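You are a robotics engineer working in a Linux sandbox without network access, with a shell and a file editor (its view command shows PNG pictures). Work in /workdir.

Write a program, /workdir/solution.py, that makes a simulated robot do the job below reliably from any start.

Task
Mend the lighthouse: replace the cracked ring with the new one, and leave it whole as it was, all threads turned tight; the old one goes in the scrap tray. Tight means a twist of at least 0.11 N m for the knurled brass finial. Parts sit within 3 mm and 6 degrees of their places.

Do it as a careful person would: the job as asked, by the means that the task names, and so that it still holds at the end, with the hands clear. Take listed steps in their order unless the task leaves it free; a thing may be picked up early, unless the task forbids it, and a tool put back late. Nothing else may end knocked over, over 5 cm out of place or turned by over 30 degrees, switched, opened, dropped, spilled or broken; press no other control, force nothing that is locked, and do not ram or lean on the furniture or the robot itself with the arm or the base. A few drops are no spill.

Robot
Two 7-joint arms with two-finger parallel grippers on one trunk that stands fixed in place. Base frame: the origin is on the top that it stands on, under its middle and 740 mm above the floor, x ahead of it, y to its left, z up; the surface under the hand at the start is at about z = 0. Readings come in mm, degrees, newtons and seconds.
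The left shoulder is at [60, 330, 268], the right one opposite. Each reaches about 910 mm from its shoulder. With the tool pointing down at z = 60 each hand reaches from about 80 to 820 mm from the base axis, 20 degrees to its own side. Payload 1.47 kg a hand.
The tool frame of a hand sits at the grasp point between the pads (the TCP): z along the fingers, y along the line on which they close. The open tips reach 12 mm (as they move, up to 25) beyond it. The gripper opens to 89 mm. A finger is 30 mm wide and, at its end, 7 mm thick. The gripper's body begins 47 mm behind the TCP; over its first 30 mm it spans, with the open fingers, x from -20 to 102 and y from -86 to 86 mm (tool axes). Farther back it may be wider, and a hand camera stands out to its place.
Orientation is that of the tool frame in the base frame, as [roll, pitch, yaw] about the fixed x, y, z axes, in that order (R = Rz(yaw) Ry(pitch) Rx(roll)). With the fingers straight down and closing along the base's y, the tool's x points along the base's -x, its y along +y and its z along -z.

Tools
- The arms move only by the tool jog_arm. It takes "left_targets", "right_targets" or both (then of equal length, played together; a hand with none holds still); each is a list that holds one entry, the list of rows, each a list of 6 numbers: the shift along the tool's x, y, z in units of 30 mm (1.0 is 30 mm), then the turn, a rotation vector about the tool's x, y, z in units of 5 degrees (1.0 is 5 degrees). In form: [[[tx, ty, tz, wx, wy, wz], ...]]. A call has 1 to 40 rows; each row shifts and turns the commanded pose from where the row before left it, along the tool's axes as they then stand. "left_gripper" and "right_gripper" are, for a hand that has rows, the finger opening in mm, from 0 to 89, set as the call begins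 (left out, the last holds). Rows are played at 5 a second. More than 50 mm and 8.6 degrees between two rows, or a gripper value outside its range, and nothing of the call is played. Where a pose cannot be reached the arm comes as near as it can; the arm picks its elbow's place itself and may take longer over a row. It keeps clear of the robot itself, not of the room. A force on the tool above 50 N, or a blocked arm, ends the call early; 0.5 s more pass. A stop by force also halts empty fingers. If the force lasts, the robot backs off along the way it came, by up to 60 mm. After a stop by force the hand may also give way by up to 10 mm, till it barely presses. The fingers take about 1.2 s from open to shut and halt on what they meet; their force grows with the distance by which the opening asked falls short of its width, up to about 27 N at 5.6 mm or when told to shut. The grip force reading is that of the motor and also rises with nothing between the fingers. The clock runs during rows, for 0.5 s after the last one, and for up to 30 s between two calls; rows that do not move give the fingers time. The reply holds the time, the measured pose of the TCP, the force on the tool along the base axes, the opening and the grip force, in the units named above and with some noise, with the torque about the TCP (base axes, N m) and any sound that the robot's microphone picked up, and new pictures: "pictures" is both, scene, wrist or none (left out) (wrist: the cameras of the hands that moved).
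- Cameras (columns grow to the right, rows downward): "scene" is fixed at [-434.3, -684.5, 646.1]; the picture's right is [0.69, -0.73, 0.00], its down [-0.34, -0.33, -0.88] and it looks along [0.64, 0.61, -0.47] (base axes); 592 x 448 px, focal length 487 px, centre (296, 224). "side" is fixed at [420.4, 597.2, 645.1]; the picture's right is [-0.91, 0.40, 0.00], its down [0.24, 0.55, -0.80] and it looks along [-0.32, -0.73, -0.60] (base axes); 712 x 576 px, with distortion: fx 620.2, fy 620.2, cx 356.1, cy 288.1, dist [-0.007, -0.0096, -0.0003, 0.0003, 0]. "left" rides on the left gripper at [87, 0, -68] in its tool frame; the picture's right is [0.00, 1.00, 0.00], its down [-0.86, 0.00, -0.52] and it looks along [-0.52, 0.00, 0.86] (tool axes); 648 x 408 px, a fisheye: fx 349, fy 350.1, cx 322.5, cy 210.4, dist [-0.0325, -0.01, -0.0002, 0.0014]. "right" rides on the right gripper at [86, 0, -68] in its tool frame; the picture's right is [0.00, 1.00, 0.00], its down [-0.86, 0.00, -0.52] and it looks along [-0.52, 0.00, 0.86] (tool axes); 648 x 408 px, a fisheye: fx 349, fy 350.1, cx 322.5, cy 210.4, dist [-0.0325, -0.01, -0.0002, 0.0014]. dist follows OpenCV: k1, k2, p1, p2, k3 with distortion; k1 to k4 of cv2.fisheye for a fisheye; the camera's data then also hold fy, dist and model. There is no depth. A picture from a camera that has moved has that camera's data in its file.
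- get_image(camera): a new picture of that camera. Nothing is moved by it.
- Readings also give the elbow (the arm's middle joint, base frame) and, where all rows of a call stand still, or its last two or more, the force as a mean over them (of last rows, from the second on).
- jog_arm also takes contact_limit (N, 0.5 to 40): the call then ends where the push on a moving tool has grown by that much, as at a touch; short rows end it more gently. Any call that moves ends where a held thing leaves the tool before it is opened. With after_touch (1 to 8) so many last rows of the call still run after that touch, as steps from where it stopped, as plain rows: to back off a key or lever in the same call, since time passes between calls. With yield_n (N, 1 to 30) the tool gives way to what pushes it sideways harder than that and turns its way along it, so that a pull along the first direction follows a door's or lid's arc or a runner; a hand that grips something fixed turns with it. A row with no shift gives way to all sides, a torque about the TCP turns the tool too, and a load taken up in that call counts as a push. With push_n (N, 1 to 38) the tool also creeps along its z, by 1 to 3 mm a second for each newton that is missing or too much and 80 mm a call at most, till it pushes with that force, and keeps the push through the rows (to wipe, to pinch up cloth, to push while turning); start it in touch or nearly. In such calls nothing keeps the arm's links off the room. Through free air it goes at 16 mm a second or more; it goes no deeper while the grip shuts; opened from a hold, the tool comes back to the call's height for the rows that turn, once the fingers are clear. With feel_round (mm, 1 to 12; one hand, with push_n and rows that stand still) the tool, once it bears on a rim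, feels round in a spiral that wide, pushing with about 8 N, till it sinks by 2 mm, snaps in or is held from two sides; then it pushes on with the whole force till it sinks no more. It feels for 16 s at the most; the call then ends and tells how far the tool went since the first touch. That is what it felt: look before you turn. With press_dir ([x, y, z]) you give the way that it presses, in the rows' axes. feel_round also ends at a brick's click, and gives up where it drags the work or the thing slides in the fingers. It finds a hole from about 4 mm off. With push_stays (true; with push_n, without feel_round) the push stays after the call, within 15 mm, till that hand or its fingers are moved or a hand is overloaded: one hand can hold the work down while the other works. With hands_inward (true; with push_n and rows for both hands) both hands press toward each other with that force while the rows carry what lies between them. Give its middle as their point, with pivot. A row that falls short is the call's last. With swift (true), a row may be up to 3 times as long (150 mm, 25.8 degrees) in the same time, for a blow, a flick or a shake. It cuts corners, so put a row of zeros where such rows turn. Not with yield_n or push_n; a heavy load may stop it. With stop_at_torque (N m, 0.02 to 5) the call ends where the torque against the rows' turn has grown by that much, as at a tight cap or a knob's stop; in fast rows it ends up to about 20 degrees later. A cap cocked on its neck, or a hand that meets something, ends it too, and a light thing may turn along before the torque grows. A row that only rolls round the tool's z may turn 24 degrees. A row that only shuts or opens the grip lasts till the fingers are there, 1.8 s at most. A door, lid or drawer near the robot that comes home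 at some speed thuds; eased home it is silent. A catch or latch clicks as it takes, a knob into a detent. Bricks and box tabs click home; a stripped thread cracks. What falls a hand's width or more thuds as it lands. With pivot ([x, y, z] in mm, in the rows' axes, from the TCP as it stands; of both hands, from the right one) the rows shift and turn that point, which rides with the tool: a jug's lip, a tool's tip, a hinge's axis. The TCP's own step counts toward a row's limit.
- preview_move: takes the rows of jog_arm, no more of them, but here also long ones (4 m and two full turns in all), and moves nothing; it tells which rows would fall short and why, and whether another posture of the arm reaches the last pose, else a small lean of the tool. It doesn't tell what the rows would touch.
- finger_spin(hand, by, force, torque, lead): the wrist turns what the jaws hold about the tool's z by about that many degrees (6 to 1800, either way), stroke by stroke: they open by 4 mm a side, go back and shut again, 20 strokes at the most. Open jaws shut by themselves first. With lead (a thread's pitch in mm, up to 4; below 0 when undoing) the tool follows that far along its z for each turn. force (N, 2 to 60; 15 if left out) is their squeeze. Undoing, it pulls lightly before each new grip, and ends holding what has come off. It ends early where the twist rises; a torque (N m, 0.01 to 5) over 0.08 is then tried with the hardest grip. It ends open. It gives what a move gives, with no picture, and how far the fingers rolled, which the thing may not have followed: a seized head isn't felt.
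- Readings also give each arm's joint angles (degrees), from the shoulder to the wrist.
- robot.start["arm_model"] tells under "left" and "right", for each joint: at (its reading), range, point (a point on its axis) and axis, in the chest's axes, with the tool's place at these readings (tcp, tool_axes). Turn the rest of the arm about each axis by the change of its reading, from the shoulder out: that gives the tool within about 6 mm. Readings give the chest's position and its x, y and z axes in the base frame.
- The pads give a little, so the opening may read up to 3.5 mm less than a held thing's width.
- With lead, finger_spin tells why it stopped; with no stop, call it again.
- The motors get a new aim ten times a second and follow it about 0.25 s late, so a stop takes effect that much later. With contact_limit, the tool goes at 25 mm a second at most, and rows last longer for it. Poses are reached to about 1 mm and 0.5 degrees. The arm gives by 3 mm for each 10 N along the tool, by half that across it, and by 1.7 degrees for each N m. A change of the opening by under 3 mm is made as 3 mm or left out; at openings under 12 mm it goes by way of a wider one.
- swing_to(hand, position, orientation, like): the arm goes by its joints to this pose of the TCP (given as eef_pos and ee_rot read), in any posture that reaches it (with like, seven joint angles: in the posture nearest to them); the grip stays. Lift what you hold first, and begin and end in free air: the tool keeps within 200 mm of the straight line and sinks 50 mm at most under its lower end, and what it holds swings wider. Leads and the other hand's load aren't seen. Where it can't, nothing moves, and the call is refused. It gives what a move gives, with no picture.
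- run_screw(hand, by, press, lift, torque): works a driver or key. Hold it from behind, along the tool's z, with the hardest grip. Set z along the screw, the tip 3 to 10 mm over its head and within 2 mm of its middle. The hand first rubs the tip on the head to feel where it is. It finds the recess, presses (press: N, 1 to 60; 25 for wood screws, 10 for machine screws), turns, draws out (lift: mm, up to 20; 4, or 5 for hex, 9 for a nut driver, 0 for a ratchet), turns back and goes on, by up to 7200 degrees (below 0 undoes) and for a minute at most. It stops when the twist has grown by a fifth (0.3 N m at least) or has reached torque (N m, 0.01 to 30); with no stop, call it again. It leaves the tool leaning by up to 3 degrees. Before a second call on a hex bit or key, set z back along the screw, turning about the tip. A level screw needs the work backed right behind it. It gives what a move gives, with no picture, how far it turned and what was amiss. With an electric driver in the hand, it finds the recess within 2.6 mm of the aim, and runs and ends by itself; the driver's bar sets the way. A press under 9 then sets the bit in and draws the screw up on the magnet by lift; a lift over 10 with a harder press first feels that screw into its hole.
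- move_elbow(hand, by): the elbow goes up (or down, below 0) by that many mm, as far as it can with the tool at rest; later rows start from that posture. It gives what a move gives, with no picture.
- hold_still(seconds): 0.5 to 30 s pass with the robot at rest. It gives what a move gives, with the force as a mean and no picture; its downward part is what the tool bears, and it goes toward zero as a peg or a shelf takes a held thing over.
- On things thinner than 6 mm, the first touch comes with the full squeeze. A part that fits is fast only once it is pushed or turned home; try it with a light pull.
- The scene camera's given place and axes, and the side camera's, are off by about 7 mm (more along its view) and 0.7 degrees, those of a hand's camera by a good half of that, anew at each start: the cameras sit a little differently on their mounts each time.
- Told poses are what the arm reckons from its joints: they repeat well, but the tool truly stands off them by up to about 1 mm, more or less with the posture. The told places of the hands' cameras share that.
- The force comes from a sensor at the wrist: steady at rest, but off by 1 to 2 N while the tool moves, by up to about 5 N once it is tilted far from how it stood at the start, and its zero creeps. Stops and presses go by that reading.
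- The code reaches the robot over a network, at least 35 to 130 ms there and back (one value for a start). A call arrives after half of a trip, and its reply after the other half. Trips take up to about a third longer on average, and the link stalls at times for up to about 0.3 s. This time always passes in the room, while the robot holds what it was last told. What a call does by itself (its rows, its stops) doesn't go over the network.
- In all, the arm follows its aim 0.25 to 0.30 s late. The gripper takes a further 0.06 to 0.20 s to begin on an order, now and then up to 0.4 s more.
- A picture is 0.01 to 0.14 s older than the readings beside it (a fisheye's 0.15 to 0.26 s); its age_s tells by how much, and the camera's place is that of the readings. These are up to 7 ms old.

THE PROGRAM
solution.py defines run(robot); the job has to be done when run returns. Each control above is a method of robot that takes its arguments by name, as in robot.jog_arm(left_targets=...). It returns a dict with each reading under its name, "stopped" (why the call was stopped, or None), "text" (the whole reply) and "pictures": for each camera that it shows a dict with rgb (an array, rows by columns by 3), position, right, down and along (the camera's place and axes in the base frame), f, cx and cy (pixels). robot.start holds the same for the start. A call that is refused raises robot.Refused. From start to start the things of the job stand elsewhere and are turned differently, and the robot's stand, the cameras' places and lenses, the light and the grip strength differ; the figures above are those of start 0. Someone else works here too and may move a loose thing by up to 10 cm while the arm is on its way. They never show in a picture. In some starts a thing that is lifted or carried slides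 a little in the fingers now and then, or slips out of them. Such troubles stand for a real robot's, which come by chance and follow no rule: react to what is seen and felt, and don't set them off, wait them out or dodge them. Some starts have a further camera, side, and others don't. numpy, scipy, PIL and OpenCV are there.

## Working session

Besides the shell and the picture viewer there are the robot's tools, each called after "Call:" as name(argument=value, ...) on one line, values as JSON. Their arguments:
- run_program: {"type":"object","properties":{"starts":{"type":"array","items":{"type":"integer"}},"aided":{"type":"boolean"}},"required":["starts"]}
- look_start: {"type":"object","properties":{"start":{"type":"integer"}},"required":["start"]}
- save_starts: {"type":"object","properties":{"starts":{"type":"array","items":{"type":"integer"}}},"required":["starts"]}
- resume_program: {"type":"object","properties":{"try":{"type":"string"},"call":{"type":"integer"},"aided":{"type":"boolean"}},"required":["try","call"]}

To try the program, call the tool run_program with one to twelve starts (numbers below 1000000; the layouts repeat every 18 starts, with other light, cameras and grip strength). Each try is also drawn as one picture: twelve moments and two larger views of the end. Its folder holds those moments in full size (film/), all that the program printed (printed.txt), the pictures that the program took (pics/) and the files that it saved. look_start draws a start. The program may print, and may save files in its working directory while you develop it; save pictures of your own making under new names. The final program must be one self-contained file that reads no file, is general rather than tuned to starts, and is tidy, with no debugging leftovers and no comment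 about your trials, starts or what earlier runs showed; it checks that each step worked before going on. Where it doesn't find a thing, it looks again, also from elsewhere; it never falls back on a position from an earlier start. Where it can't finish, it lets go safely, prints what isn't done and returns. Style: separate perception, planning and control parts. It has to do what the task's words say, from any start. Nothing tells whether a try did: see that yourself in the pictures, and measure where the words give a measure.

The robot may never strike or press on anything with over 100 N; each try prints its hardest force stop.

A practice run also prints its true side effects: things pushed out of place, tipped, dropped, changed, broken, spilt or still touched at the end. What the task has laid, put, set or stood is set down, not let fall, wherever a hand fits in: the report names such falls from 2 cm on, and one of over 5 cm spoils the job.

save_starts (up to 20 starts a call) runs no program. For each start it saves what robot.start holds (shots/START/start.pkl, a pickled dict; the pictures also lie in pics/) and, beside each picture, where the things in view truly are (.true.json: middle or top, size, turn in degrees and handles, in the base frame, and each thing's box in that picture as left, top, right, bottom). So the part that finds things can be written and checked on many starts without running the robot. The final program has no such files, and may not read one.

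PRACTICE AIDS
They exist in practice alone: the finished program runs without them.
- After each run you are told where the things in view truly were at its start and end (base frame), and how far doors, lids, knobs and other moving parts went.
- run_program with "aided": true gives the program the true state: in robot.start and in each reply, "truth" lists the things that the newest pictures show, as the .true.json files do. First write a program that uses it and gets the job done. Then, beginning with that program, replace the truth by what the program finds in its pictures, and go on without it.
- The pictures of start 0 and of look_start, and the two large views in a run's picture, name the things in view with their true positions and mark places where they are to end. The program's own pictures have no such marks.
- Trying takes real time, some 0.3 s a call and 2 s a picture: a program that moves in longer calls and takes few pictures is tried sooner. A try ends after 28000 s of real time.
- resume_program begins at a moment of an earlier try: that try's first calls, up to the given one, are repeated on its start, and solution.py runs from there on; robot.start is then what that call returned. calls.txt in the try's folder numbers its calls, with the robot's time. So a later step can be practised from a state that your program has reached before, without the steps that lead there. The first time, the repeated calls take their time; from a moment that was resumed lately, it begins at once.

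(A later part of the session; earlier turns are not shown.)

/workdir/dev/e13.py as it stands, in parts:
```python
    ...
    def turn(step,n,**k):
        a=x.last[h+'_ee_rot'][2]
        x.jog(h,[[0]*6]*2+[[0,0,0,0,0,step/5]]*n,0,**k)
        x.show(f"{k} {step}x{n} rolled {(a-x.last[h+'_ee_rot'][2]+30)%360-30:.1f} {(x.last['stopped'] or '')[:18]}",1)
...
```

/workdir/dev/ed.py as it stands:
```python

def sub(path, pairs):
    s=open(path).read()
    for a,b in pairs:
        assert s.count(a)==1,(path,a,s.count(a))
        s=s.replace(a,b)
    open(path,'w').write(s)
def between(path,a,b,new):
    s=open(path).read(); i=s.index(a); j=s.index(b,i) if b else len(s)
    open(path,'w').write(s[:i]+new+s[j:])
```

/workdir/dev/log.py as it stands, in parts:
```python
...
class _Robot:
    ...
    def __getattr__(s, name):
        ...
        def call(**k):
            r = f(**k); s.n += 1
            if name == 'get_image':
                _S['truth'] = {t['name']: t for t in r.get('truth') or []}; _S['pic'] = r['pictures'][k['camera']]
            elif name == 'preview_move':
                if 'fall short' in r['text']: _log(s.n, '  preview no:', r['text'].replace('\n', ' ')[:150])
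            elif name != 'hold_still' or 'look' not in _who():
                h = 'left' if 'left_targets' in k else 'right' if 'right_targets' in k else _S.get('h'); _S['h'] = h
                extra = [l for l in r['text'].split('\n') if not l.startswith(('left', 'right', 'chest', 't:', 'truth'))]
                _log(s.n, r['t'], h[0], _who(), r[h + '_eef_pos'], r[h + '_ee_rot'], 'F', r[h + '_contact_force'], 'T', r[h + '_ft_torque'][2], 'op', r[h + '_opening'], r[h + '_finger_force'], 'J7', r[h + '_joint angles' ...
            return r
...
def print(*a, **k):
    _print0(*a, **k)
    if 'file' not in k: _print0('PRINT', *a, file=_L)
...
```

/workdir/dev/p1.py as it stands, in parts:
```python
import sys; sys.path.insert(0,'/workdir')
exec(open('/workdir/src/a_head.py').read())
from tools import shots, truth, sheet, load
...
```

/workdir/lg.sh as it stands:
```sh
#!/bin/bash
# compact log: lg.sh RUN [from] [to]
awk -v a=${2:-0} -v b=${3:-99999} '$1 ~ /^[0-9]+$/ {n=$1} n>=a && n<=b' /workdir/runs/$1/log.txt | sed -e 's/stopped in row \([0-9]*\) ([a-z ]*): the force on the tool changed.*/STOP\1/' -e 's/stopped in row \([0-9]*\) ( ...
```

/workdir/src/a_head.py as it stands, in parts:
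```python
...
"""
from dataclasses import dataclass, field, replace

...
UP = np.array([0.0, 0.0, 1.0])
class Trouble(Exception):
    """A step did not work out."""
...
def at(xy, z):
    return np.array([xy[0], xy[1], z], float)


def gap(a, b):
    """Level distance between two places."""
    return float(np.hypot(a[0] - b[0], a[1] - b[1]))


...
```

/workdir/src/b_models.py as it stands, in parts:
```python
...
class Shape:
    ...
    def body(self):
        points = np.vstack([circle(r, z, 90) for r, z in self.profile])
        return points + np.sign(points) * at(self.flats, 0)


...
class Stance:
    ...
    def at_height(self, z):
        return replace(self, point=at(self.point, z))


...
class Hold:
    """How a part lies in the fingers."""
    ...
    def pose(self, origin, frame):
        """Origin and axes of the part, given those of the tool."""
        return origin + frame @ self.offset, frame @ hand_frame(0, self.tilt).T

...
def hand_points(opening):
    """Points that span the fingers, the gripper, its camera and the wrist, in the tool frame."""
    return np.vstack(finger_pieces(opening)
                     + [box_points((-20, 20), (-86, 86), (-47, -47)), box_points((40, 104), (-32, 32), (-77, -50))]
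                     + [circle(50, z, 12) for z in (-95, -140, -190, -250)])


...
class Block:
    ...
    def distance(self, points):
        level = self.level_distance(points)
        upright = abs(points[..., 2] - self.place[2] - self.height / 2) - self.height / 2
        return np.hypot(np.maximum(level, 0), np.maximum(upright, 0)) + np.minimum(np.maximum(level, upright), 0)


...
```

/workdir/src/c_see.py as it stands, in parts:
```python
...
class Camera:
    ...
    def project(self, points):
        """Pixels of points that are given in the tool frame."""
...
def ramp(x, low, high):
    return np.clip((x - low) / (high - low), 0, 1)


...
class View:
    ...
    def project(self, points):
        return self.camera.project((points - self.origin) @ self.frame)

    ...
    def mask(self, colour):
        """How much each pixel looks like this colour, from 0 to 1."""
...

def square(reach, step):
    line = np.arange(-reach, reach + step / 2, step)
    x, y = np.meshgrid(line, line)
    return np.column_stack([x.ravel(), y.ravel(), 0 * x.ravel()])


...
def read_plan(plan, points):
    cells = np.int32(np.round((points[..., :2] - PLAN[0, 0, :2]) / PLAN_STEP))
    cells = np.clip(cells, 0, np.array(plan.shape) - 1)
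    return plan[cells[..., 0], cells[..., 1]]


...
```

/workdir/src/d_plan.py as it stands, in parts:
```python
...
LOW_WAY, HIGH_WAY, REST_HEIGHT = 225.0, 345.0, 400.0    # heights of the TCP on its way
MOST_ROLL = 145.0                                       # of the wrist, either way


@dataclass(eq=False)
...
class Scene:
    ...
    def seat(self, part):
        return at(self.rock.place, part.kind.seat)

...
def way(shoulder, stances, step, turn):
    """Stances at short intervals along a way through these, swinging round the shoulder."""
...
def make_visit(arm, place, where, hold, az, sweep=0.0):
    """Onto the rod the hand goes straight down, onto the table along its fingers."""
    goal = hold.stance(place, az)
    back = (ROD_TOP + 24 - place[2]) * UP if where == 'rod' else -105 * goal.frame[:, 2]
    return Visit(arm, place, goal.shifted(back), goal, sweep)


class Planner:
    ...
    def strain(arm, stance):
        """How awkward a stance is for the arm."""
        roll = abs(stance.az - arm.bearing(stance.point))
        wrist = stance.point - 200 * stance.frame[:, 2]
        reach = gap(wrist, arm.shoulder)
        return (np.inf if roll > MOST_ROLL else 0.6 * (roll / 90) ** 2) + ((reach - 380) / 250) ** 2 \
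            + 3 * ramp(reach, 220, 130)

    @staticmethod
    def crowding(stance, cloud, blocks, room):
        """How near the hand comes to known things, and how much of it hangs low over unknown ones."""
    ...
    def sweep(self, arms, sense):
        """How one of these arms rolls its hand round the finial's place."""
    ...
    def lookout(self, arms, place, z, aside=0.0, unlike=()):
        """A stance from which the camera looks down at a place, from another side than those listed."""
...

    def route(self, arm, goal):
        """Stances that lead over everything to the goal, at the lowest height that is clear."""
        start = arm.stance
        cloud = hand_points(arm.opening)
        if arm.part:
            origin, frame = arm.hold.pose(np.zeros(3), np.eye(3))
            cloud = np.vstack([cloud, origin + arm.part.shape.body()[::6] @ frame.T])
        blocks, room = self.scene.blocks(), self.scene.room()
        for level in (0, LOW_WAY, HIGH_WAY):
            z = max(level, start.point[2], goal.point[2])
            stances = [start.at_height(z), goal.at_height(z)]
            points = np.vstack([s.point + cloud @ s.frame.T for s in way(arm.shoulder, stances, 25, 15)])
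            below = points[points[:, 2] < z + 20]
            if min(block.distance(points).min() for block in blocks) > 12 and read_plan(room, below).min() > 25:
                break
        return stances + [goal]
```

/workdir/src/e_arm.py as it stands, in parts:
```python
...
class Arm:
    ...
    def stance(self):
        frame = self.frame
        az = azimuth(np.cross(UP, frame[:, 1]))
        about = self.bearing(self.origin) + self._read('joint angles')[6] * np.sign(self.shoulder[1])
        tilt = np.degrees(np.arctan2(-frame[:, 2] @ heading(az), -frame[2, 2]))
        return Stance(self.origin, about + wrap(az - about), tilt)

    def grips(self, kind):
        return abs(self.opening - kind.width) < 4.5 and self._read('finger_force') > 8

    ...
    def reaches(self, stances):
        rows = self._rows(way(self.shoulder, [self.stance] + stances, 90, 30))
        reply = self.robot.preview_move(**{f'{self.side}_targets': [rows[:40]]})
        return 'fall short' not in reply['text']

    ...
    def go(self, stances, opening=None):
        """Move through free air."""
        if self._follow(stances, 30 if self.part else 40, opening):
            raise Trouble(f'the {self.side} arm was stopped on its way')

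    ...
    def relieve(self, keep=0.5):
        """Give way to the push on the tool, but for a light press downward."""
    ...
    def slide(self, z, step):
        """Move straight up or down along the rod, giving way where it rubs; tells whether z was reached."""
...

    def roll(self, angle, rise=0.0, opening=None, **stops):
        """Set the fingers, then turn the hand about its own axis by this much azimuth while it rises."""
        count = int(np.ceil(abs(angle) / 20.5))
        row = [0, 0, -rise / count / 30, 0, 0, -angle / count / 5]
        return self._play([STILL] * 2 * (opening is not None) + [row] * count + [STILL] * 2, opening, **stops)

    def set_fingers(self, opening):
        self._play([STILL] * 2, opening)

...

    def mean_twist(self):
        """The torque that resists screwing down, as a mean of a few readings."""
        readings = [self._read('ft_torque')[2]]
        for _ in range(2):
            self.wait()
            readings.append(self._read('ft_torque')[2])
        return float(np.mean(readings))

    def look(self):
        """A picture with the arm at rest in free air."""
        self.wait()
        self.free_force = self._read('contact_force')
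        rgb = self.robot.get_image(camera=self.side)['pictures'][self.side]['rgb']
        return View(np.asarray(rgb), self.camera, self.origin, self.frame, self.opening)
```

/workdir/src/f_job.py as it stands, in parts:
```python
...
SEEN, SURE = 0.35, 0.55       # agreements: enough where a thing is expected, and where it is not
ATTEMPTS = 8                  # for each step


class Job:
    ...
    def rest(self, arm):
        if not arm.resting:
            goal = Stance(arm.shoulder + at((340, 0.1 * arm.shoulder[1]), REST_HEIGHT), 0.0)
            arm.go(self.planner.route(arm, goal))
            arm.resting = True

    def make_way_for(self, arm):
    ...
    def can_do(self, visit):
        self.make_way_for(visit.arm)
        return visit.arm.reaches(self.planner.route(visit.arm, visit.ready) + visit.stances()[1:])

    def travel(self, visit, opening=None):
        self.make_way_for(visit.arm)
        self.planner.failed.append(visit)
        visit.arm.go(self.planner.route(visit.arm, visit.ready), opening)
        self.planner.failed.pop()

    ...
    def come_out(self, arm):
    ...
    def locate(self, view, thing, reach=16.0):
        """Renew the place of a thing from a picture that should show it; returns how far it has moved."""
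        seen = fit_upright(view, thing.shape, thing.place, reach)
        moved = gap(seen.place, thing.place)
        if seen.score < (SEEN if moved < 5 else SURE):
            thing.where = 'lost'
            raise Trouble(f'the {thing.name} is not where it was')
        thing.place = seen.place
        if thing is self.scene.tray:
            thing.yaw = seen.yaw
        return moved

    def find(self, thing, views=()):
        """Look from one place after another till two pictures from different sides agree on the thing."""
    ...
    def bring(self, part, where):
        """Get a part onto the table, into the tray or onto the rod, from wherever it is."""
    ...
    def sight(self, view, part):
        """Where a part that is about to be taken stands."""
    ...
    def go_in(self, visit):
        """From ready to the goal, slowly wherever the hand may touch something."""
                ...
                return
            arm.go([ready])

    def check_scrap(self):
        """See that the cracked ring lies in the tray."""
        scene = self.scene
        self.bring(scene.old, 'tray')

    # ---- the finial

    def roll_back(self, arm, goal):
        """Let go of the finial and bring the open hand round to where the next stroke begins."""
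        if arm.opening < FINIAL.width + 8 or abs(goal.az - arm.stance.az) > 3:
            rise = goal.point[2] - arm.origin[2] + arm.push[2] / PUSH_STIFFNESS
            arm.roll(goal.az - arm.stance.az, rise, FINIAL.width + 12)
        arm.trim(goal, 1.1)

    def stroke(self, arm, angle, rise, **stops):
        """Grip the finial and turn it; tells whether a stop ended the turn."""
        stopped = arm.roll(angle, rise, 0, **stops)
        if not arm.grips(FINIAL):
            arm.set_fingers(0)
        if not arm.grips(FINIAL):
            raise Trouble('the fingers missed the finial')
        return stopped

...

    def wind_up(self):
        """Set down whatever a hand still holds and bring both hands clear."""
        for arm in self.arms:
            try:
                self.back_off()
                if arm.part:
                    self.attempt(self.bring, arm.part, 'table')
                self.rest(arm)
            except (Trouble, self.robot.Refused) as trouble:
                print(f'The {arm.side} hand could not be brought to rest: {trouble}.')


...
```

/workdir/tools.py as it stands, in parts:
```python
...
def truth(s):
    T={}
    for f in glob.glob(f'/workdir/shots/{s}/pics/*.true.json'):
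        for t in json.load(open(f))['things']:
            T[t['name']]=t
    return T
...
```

```bash
cd /workdir; grep -n "likely" src/c_see.py; W=260 ./lg.sh 016_start2 205 250; grep -c "preview no" runs/016_start*/log.txt; grep "preview no" runs/016_start2/log.txt | head -60 | cut -c1-200 | awk 'NR%6==1'
```

```text
83:        likely = np.exp(-((x - 210) / 170) ** 2 - (y / 260) ** 2) \
92:        weight = (likely * unit(self.position - points)[..., 2] ** 2)[seen] * (level > np.log(80))
205   preview no: right hand would fall short: row 2,3,4,5,6 (row 2: the arm would meet the other arm; short by 16.0 mm and 18.0 degrees; another posture of the arm
206   preview no: right hand would fall short: row 1,2,3,4,5,6 (row 1: the arm would meet the other arm; short by 26.0 mm and 0.0 degrees; no clear posture reaches
207   preview no: right hand would fall short: row 1,2,3,4,5,6 (row 1: the arm would meet the other arm; short by 26.0 mm and 0.0 degrees; no clear posture reaches
208   preview no: right hand would fall short: row 1 (row 1: the arm would meet the other arm; short by 26.0 mm and 0.0 degrees; another posture of the arm reaches the 
209   preview no: right hand would fall short: row 1,2,3,4,5,6 (row 1: the arm would meet the other arm; short by 26.0 mm and 0.0 degrees; no clear posture reaches
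210   preview no: right hand would fall short: row 1,2,3,4,5,6,7,8,9,10,11,12,13 (row 1: the arm would meet the other arm; short by 5.0 mm and 0.0 degrees; 
211 363.7 r go<rest [126.7,137.3,172.2] [0.1,44.3] F [-0.5,-0.2,0.0] T 0.01 op 88.8 0.0 
PRINT Trying again: the right arm fell short.
213 365.6 r go<travel [127.0,136.5,129.8] [0.2,44.8] F [-0.5,-0.3,0.1] T 0.01 op 88.8 0.1 
PIC 25 look<read_windows
   fit red [102.3 112.2   0. ] 0.91 moved 0.1 err [-0.7  0.2  0. ] tilt 0 yaw 68.0
   windows 67.85669674864619 0.561 0.0
   windows 67.85669674864619 0.561 0.0
217   preview no: right hand would fall short: row 1 (row 1: the arm would meet the other arm; short by 25.0 mm and 0.0 degrees; another posture of the arm reaches the 
218   preview no: right hand would fall short: row 2,3 (row 2: the arm would meet the other arm; short by 49.0 mm and 0.0 degrees; another posture of the arm reaches t
219   preview no: right hand would fall short: row 1 (row 1: the arm would meet the other arm; short by 25.0 mm and 0.0 degrees; another posture of the arm reaches the 
220   preview no: right hand would fall short: row 2,3,4,5,6,7,8 (row 2: the arm would meet the other arm; short by 49.0 mm and 0.0 degrees; another posture of th
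222   preview no: right hand would fall short: row 1 (row 1: the arm would meet the other arm; short by 25.0 mm and 0.0 degrees; another posture of the arm reaches the 
224   preview no: right hand would fall short: row 1 (row 1: the arm would meet the other arm; short by 25.0 mm and 0.0 degrees; another posture of the arm reaches the 
225   preview no: right hand would fall short: row 1 (row 1: the arm would meet the other arm; short by 25.0 mm and 0.0 degrees; another posture of the arm reaches the 
226   preview no: right hand would fall short: row 2,3,4,5,6 (row 2: the arm would meet the other arm; short by 15.0 mm and 16.0 degrees; another posture of the arm
227   preview no: right hand would fall short: row 1,2,3,4,5,6 (row 1: the arm would meet the other arm; short by 25.0 mm and 0.0 degrees; no clear posture reaches
228   preview no: right hand would fall short: row 1,2,3,4,5,6 (row 1: the arm would meet the other arm; short by 25.0 mm and 0.0 degrees; no clear posture reaches
229   preview no: right hand would fall short: row 1,2,3,4,5,6 (row 1: the arm would meet the other arm; short by 25.0 mm and 0.0 degrees; no clear posture reaches
230   preview no: right hand would fall short: row 1 (row 1: the arm would meet the other arm; short by 25.0 mm and 0.0 degrees; another posture of the arm reaches the 
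231   preview no: right hand would fall short: row 2,3,4,5,6,7,8,9,10,11,12,13 (row 2: the arm would meet the other arm; short by 49.0 mm and 0.0 degrees; an
232 370.3 r go<rest [128.2,136.3,176.0] [0.1,44.8] F [-0.3,-0.5,0.3] T 0.0 op 88.8 0.0 
PRINT Trying again: the right arm fell short.
234 372.2 r go<travel [127.4,136.6,130.0] [0.2,44.8] F [-0.4,-0.3,0.4] T 0.01 op 88.8 0.1 
PIC 26 look<read_windows
   fit red [102.4 112.2   0. ] 0.91 moved 0.1 err [-0.6  0.2  0. ] tilt 0 yaw 68.0
   windows 67.82854132826998 0.552 0.0
   windows 67.82854132826998 0.552 0.0
238   preview no: right hand would fall short: row 1 (row 1: the arm would meet the other arm; short by 25.0 mm and 0.0 degrees; another posture of the arm reaches the 
239   preview no: right hand would fall short: row 2,3 (row 2: the arm would meet the other arm; short by 49.0 mm and 0.0 degrees; another posture of the arm reaches t
240   preview no: right hand would fall short: row 1 (row 1: the arm would meet the other arm; short by 25.0 mm and 0.0 degrees; another posture of the arm reaches the 
241   preview no: right hand would fall short: row 2,3,4,5,6,7,8 (row 2: the arm would meet the other arm; short by 49.0 mm and 0.0 degrees; another posture of th
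243   preview no: right hand would fall short: row 1 (row 1: the arm would meet the other arm; short by 25.0 mm and 0.0 degrees; another posture of the arm reaches the 
245   preview no: right hand would fall short: row 1 (row 1: the arm would meet the other arm; short by 25.0 mm and 0.0 degrees; another posture of the arm reaches the 
246   preview no: right hand would fall short: row 1 (row 1: the arm would meet the other arm; short by 25.0 mm and 0.0 degrees; another posture of the arm reaches the 
247   preview no: right hand would fall short: row 3,4,5,6 (row 3: the arm would meet the robot's body; short by 25.0 mm and 28.0 degrees; another posture of the arm
248   preview no: right hand would fall short: row 1,2,3,4,5,6 (row 1: the arm would meet the other arm; short by 25.0 mm and 0.0 degrees; no clear posture reaches
249   preview no: right hand would fall short: row 1,2,3,4,5,6 (row 1: the arm would meet the other arm; short by 25.0 mm and 0.0 degrees; no clear posture reaches
250   preview no: right hand would fall short: row 1 (row 1: the arm would meet the other arm; short by 25.0 mm and 0.0 degrees; another posture of the arm reaches the 
runs/016_start0/log.txt:27
runs/016_start2/log.txt:105
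runs/016_start6/log.txt:21
175   preview no: right hand would fall short: row 1, 2 (row 1: the arm would meet the other arm; short by 39.0 mm and 0.0 degrees; another posture of the arm reaches t
183   preview no: right hand would fall short: row 1, 2 (row 1: the arm would meet the other arm; short by 39.0 mm and 0.0 degrees; another posture of the arm reaches t
189   preview no: right hand would fall short: row 1, 2, 3, 4, 5, 6, 7, 8, 9, 10, 11, 12, 13 (row 1: the arm would meet the other arm; short by 16.0 mm and 0.0 degrees;
203   preview no: right hand would fall short: row 1 (row 1: the arm would meet the other arm; short by 26.0 mm and 0.0 degrees; another posture of the arm reaches the 
209   preview no: right hand would fall short: row 1, 2, 3, 4, 5, 6 (row 1: the arm would meet the other arm; short by 26.0 mm and 0.0 degrees; no clear posture reaches
222   preview no: right hand would fall short: row 1 (row 1: the arm would meet the other arm; short by 25.0 mm and 0.0 degrees; another posture of the arm reaches the 
229   preview no: right hand would fall short: row 1, 2, 3, 4, 5, 6 (row 1: the arm would meet the other arm; short by 25.0 mm and 0.0 degrees; no clear posture reaches
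241   preview no: right hand would fall short: row 2, 3, 4, 5, 6, 7, 8 (row 2: the arm would meet the other arm; short by 49.0 mm and 0.0 degrees; another posture of th
249   preview no: right hand would fall short: row 1, 2, 3, 4, 5, 6 (row 1: the arm would meet the other arm; short by 25.0 mm and 0.0 degrees; no clear posture reaches
261   preview no: right hand would fall short: row 1 (row 1: the arm would meet the other arm; short by 25.0 mm and 0.0 degrees; another posture of the arm reaches the 
```

```bash
cd /workdir && python3 - <<'E'
import sys; sys.path.insert(0,'.')
from tools import *
import inspect,tools
print(inspect.getsource(tools.truth))
for s in range(18):
    T=truth(s); 
    g=lambda n: [int(v) for v in (T[n].get('centre') or T[n].get('top'))[:2]] if n in T else None
    print(s,'LH',g('cracked ring'),'new',g('new ring'),'tray',g('scrap tray'),T.get('scrap tray',{}).get('yaw'),'leaflet',g('leaflet'),'glue',g('glue bottle'),'paint',g('paint pot'),[n for n in T if n not in ('new ring','cracked ring','railed gallery','lighthouse lantern','lighthouse roof','knurled brass finial','lighthouse rock','scrap tray','mayak scrap','leaflet','glue bottle','paint pot')])
E
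```

```text
def truth(s):
    T={}
    for f in glob.glob(f'/workdir/shots/{s}/pics/*.true.json'):
        for t in json.load(open(f))['things']:
            T[t['name']]=t
    return T

0 LH [140, -150] new [93, -13] tray None None leaflet [464, -373] glue None paint None []
1 LH [190, -100] new [136, -13] tray None None leaflet [508, -251] glue [595, 300] paint None []
2 LH [219, 134] new [103, 112] tray None None leaflet [378, 495] glue None paint None []
3 LH [240, -50] new [198, 76] tray [194, 274] -105.0 leaflet [468, -180] glue [645, 350] paint None []
4 LH [240, -50] new [293, 54] tray [154, 159] -113.0 leaflet [508, -346] glue None paint None []
5 LH [190, -100] new [246, 26] tray None None leaflet [467, -394] glue None paint None []
6 LH [240, 250] new [270, 378] tray [210, 540] -85.0 leaflet [467, -3] glue [645, 650] paint None []
7 LH [140, -50] new [232, 6] tray None None leaflet [461, -195] glue None paint None []
8 LH [240, 150] new [184, 237] tray [175, 476] -85.0 leaflet [534, -88] glue None paint None []
9 LH [190, -100] new [124, 21] tray [250, 236] -119.0 leaflet [456, -409] glue [595, 300] paint None []
10 LH [290, 276] new [244, 142] tray None None leaflet [381, 675] glue None paint None []
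11 LH [240, -50] new [267, 54] tray None None leaflet [471, -277] glue None paint None []
12 LH [190, -100] new [142, 13] tray [288, 227] -96.0 leaflet [513, -259] glue [595, 300] paint None []
13 LH [190, -50] new [106, 68] tray [266, 168] -59.0 leaflet [491, -230] glue None paint None []
14 LH [190, -100] new [126, 61] tray [317, 170] -53.0 leaflet [490, -311] glue [595, 300] paint None []
15 LH [190, -100] new [140, 67] tray [309, 123] -57.0 leaflet [524, -293] glue None paint None []
16 LH [240, -50] new [285, 103] tray [142, 134] -81.0 leaflet [528, -284] glue [645, 350] paint None []
17 LH [240, -50] new [244, 77] tray [220, 241] -97.0 leaflet [462, -241] glue None paint None []
```

```bash
cd /workdir && python3 - <<'E'
import sys; sys.path.insert(0,'dev')
from ed import *
sub('src/a_head.py',[("dataclass, field, replace","dataclass, replace")])
sub('src/c_see.py',[('''def square(reach, step):''','''def cover(view, shape, place):
    """The share of an upright thing's picture that has its colour."""
    inside = np.zeros(view.clear.shape, np.float32)
    cv2.fillConvexPoly(inside, cv2.convexHull(np.int32(view.project(place + shape.body()))), 1)
    return float(np.sum(inside * view.mask(shape.colour)) / max(np.sum(inside * view.clear), 200))


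def square(reach, step):''')])
sub('src/d_plan.py',[
('''        wrist = stance.point - 200 * stance.frame[:, 2]
        reach = gap(wrist, arm.shoulder)
        return (np.inf if roll > MOST_ROLL else 0.6 * (roll / 90) ** 2) + ((reach - 380) / 250) ** 2 \\
            + 3 * ramp(reach, 220, 130)
''','''        wrist = stance.point - 200 * stance.frame[:, 2]
        reach = gap(wrist, arm.shoulder)
        if roll > MOST_ROLL or np.hypot(reach, wrist[2] - 170) > MOST_REACH:
            return np.inf
        return 0.6 * (roll / 90) ** 2 + ((reach - 380) / 250) ** 2 + 3 * ramp(reach, 220, 130) \\
            + 4 * ramp(gap(wrist, arm.shoulder * [1, -1, 1]), 300, 200)
'''),
('''MOST_ROLL = 145.0                                       # of the wrist, either way
''','''MOST_ROLL = 145.0                                       # of the wrist, either way
MOST_REACH = 775.0                                      # from the shoulder to the wrist
''')])
between('src/d_plan.py','    def route(self, arm, goal):',None,'''    def routes(self, arm, goal):
        """Ways to the goal that keep clear of everything, the lowest first; the last leads over all."""
        start = arm.stance
        cloud = hand_points(arm.opening)
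        if arm.part:
            origin, frame = arm.hold.pose(np.zeros(3), np.eye(3))
            cloud = np.vstack([cloud, origin + arm.part.shape.body()[::6] @ frame.T])
        blocks, room = self.scene.blocks(), self.scene.room()
        for level in (min(start.point[2], goal.point[2], LOW_WAY), 200, LOW_WAY, HIGH_WAY):
            stances = [end.at_height(max(level, end.point[2])) for end in (start, goal)]
            points = np.vstack([s.point + cloud @ s.frame.T for s in way(arm.shoulder, stances, 25, 15)])
            low = points[points[:, 2] < min(level + 20, HIGH_WAY - 55)]
            if level == HIGH_WAY or (min(block.distance(points).min() for block in blocks) > 15
                                     and read_plan(room, low).min(initial=99) > 25):
                yield stances + [goal]

    def route(self, arm, goal):
        return next(self.routes(arm, goal))
''')
sub('src/e_arm.py',[
('''    def roll(self, angle, rise=0.0, opening=None, **stops):
        """Set the fingers, then turn the hand about its own axis by this much azimuth while it rises."""
        count = int(np.ceil(abs(angle) / 20.5))
''','''    def roll(self, angle, rise=0.0, opening=None, step=20.5, **stops):
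        """Set the fingers, then turn the hand about its own axis by this much azimuth while it rises."""
        count = max(1, int(np.ceil(abs(angle) / step)))
''')])
between('src/e_arm.py','    def mean_twist(self):','    def look(self):','')
sub('src/f_job.py',[
('''            arm.go(self.planner.route(arm, goal))
            arm.resting = True
''','''            routes = list(self.planner.routes(arm, goal))
            arm.go(next(filter(arm.reaches, routes), routes[0]))
            arm.resting = True
'''),
('''        return visit.arm.reaches(self.planner.route(visit.arm, visit.ready) + visit.stances()[1:])
''','''        stances = self.planner.route(visit.arm, visit.ready) + visit.stances()[1:]
        return visit.arm.reaches(stances + [stances[-1].at_height(max(LOW_WAY, visit.ready.point[2]))])
'''),
('''        if seen.score < (SEEN if moved < 5 else SURE):
            thing.where = 'lost'
''','''        if seen.score < (SEEN if moved < 3 else SURE):
            if cover(view, thing.shape, thing.place) > 0.7:
                return 0.0
            thing.where = 'lost'
'''),
])
between('src/f_job.py','    def check_scrap(self):','    # ---- the finial','''    def check_scrap(self):
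        """See that the cracked ring still lies in the tray."""
        scene = self.scene
        self.bring(scene.old, 'tray')
        visit = self.planner.lookout(self.arms, scene.tray.place, LOW_WAY)
        if visit:
            self.travel(visit, 89)
            view = self.look(visit.arm)
            self.locate(view, scene.tray, 24)
            self.locate(view, scene.old, 24)

''')
between('src/f_job.py','    def stroke(self','    def wind_up','''    def stroke(self, arm, angle, **settings):
        """Grip the finial and turn it, never pulling, which would turn the lighthouse along.

        Tells whether a stop ended the turn.
        """
        stopped = arm.roll(angle, min(0.0, THREAD_PITCH * angle / 360), 0, **settings)
        if not arm.grips(FINIAL):
            arm.set_fingers(0)
        if not arm.grips(FINIAL):
            raise Trouble('the fingers missed the finial')
        return stopped

    def unscrew(self, visit):
        """Undo the finial stroke by stroke till it can be lifted; returns its hold."""
        arm, usual = visit.arm, Hold.usual(FINIAL)
        lead = THREAD_PITCH * visit.sweep / 360
        for z in visit.place[2] + np.arange(0, 9.5, lead):
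            self.roll_back(arm, usual.stance(at(visit.place, min(z, THREAD_START)), visit.goal.az))
            self.stroke(arm, visit.sweep)
            if z + lead > THREAD_START - 0.1:
                arm.relieve()
                hold = Hold((at(visit.place, THREAD_START) - arm.origin) @ arm.frame * [1, 0, 1], 0.0)
                if arm.slide(arm.origin[2] + 7, 1.0):
                    return hold
        raise Trouble('the finial does not come off')

    def tighten(self):
        """Run the finial down its thread till it bears, then turn it tight."""
        scene, finial = self.scene, self.scene.finial
        self.bring(finial, 'rod')
        if scene.rock.where == 'lost':
            self.find(scene.rock)
        visit = self.planner.sweep([arm for arm in self.arms if arm.camera.calibrated], -1)
        arm = visit.arm
        self.travel(visit, FINIAL.width + 12)
        self.sight(self.look(arm), finial)
        visit = make_visit(arm, scene.seat(finial) - UP, 'rod', Hold.usual(FINIAL), visit.goal.az, visit.sweep)
        self.go_in(visit)
        twist = turns = 0.0
        while turns < 8 and not twist:
            self.roll_back(arm, visit.goal)
            bears = self.stroke(arm, visit.sweep, stop_at_torque=0.06)
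            turns += max(visit.goal.az - arm.stance.az, 45) / 360
            if bears:
                twist = self.wring(arm, visit.goal)
        arm.set_fingers(FINIAL.width + 12)
        self.come_out(arm)
        if self.sight(self.look(arm), finial)[2] > FINIAL.seat + 2.5:
            raise Trouble('the finial has not come down on the roof')
        if twist <= TIGHT:
            raise Trouble('the finial does not get tight')
        print(f'The finial bore a twist of {twist} N m.')
        self.tight = True

    def wring(self, arm, goal):
        """Turn the finial on slowly against rising torques; returns the greatest that it bore."""
        borne = 0.0
        for torque, angle in WRINGING:
            self.roll_back(arm, goal)
            if not self.stroke(arm, -angle, step=1.5, stop_at_torque=torque):
                return borne
            borne = torque
        # The hand springs back after a stop, so the last turn has none.
        self.roll_back(arm, goal)
        self.stroke(arm, -10, step=2.5)
        return borne

''')
sub('src/f_job.py',[('''ATTEMPTS = 8                  # for each step
''','''ATTEMPTS = 8                  # for each step
WRINGING = ((0.09, 45), (0.125, 21), (0.15, 15), (0.15, 15))    # N m, and the turn within which each is due
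''')])
sub('dev/log.py',[("'hear' in e","'thud' in e or 'hear' in e")])
E
./build.sh log
```

```text
1628 lines
```

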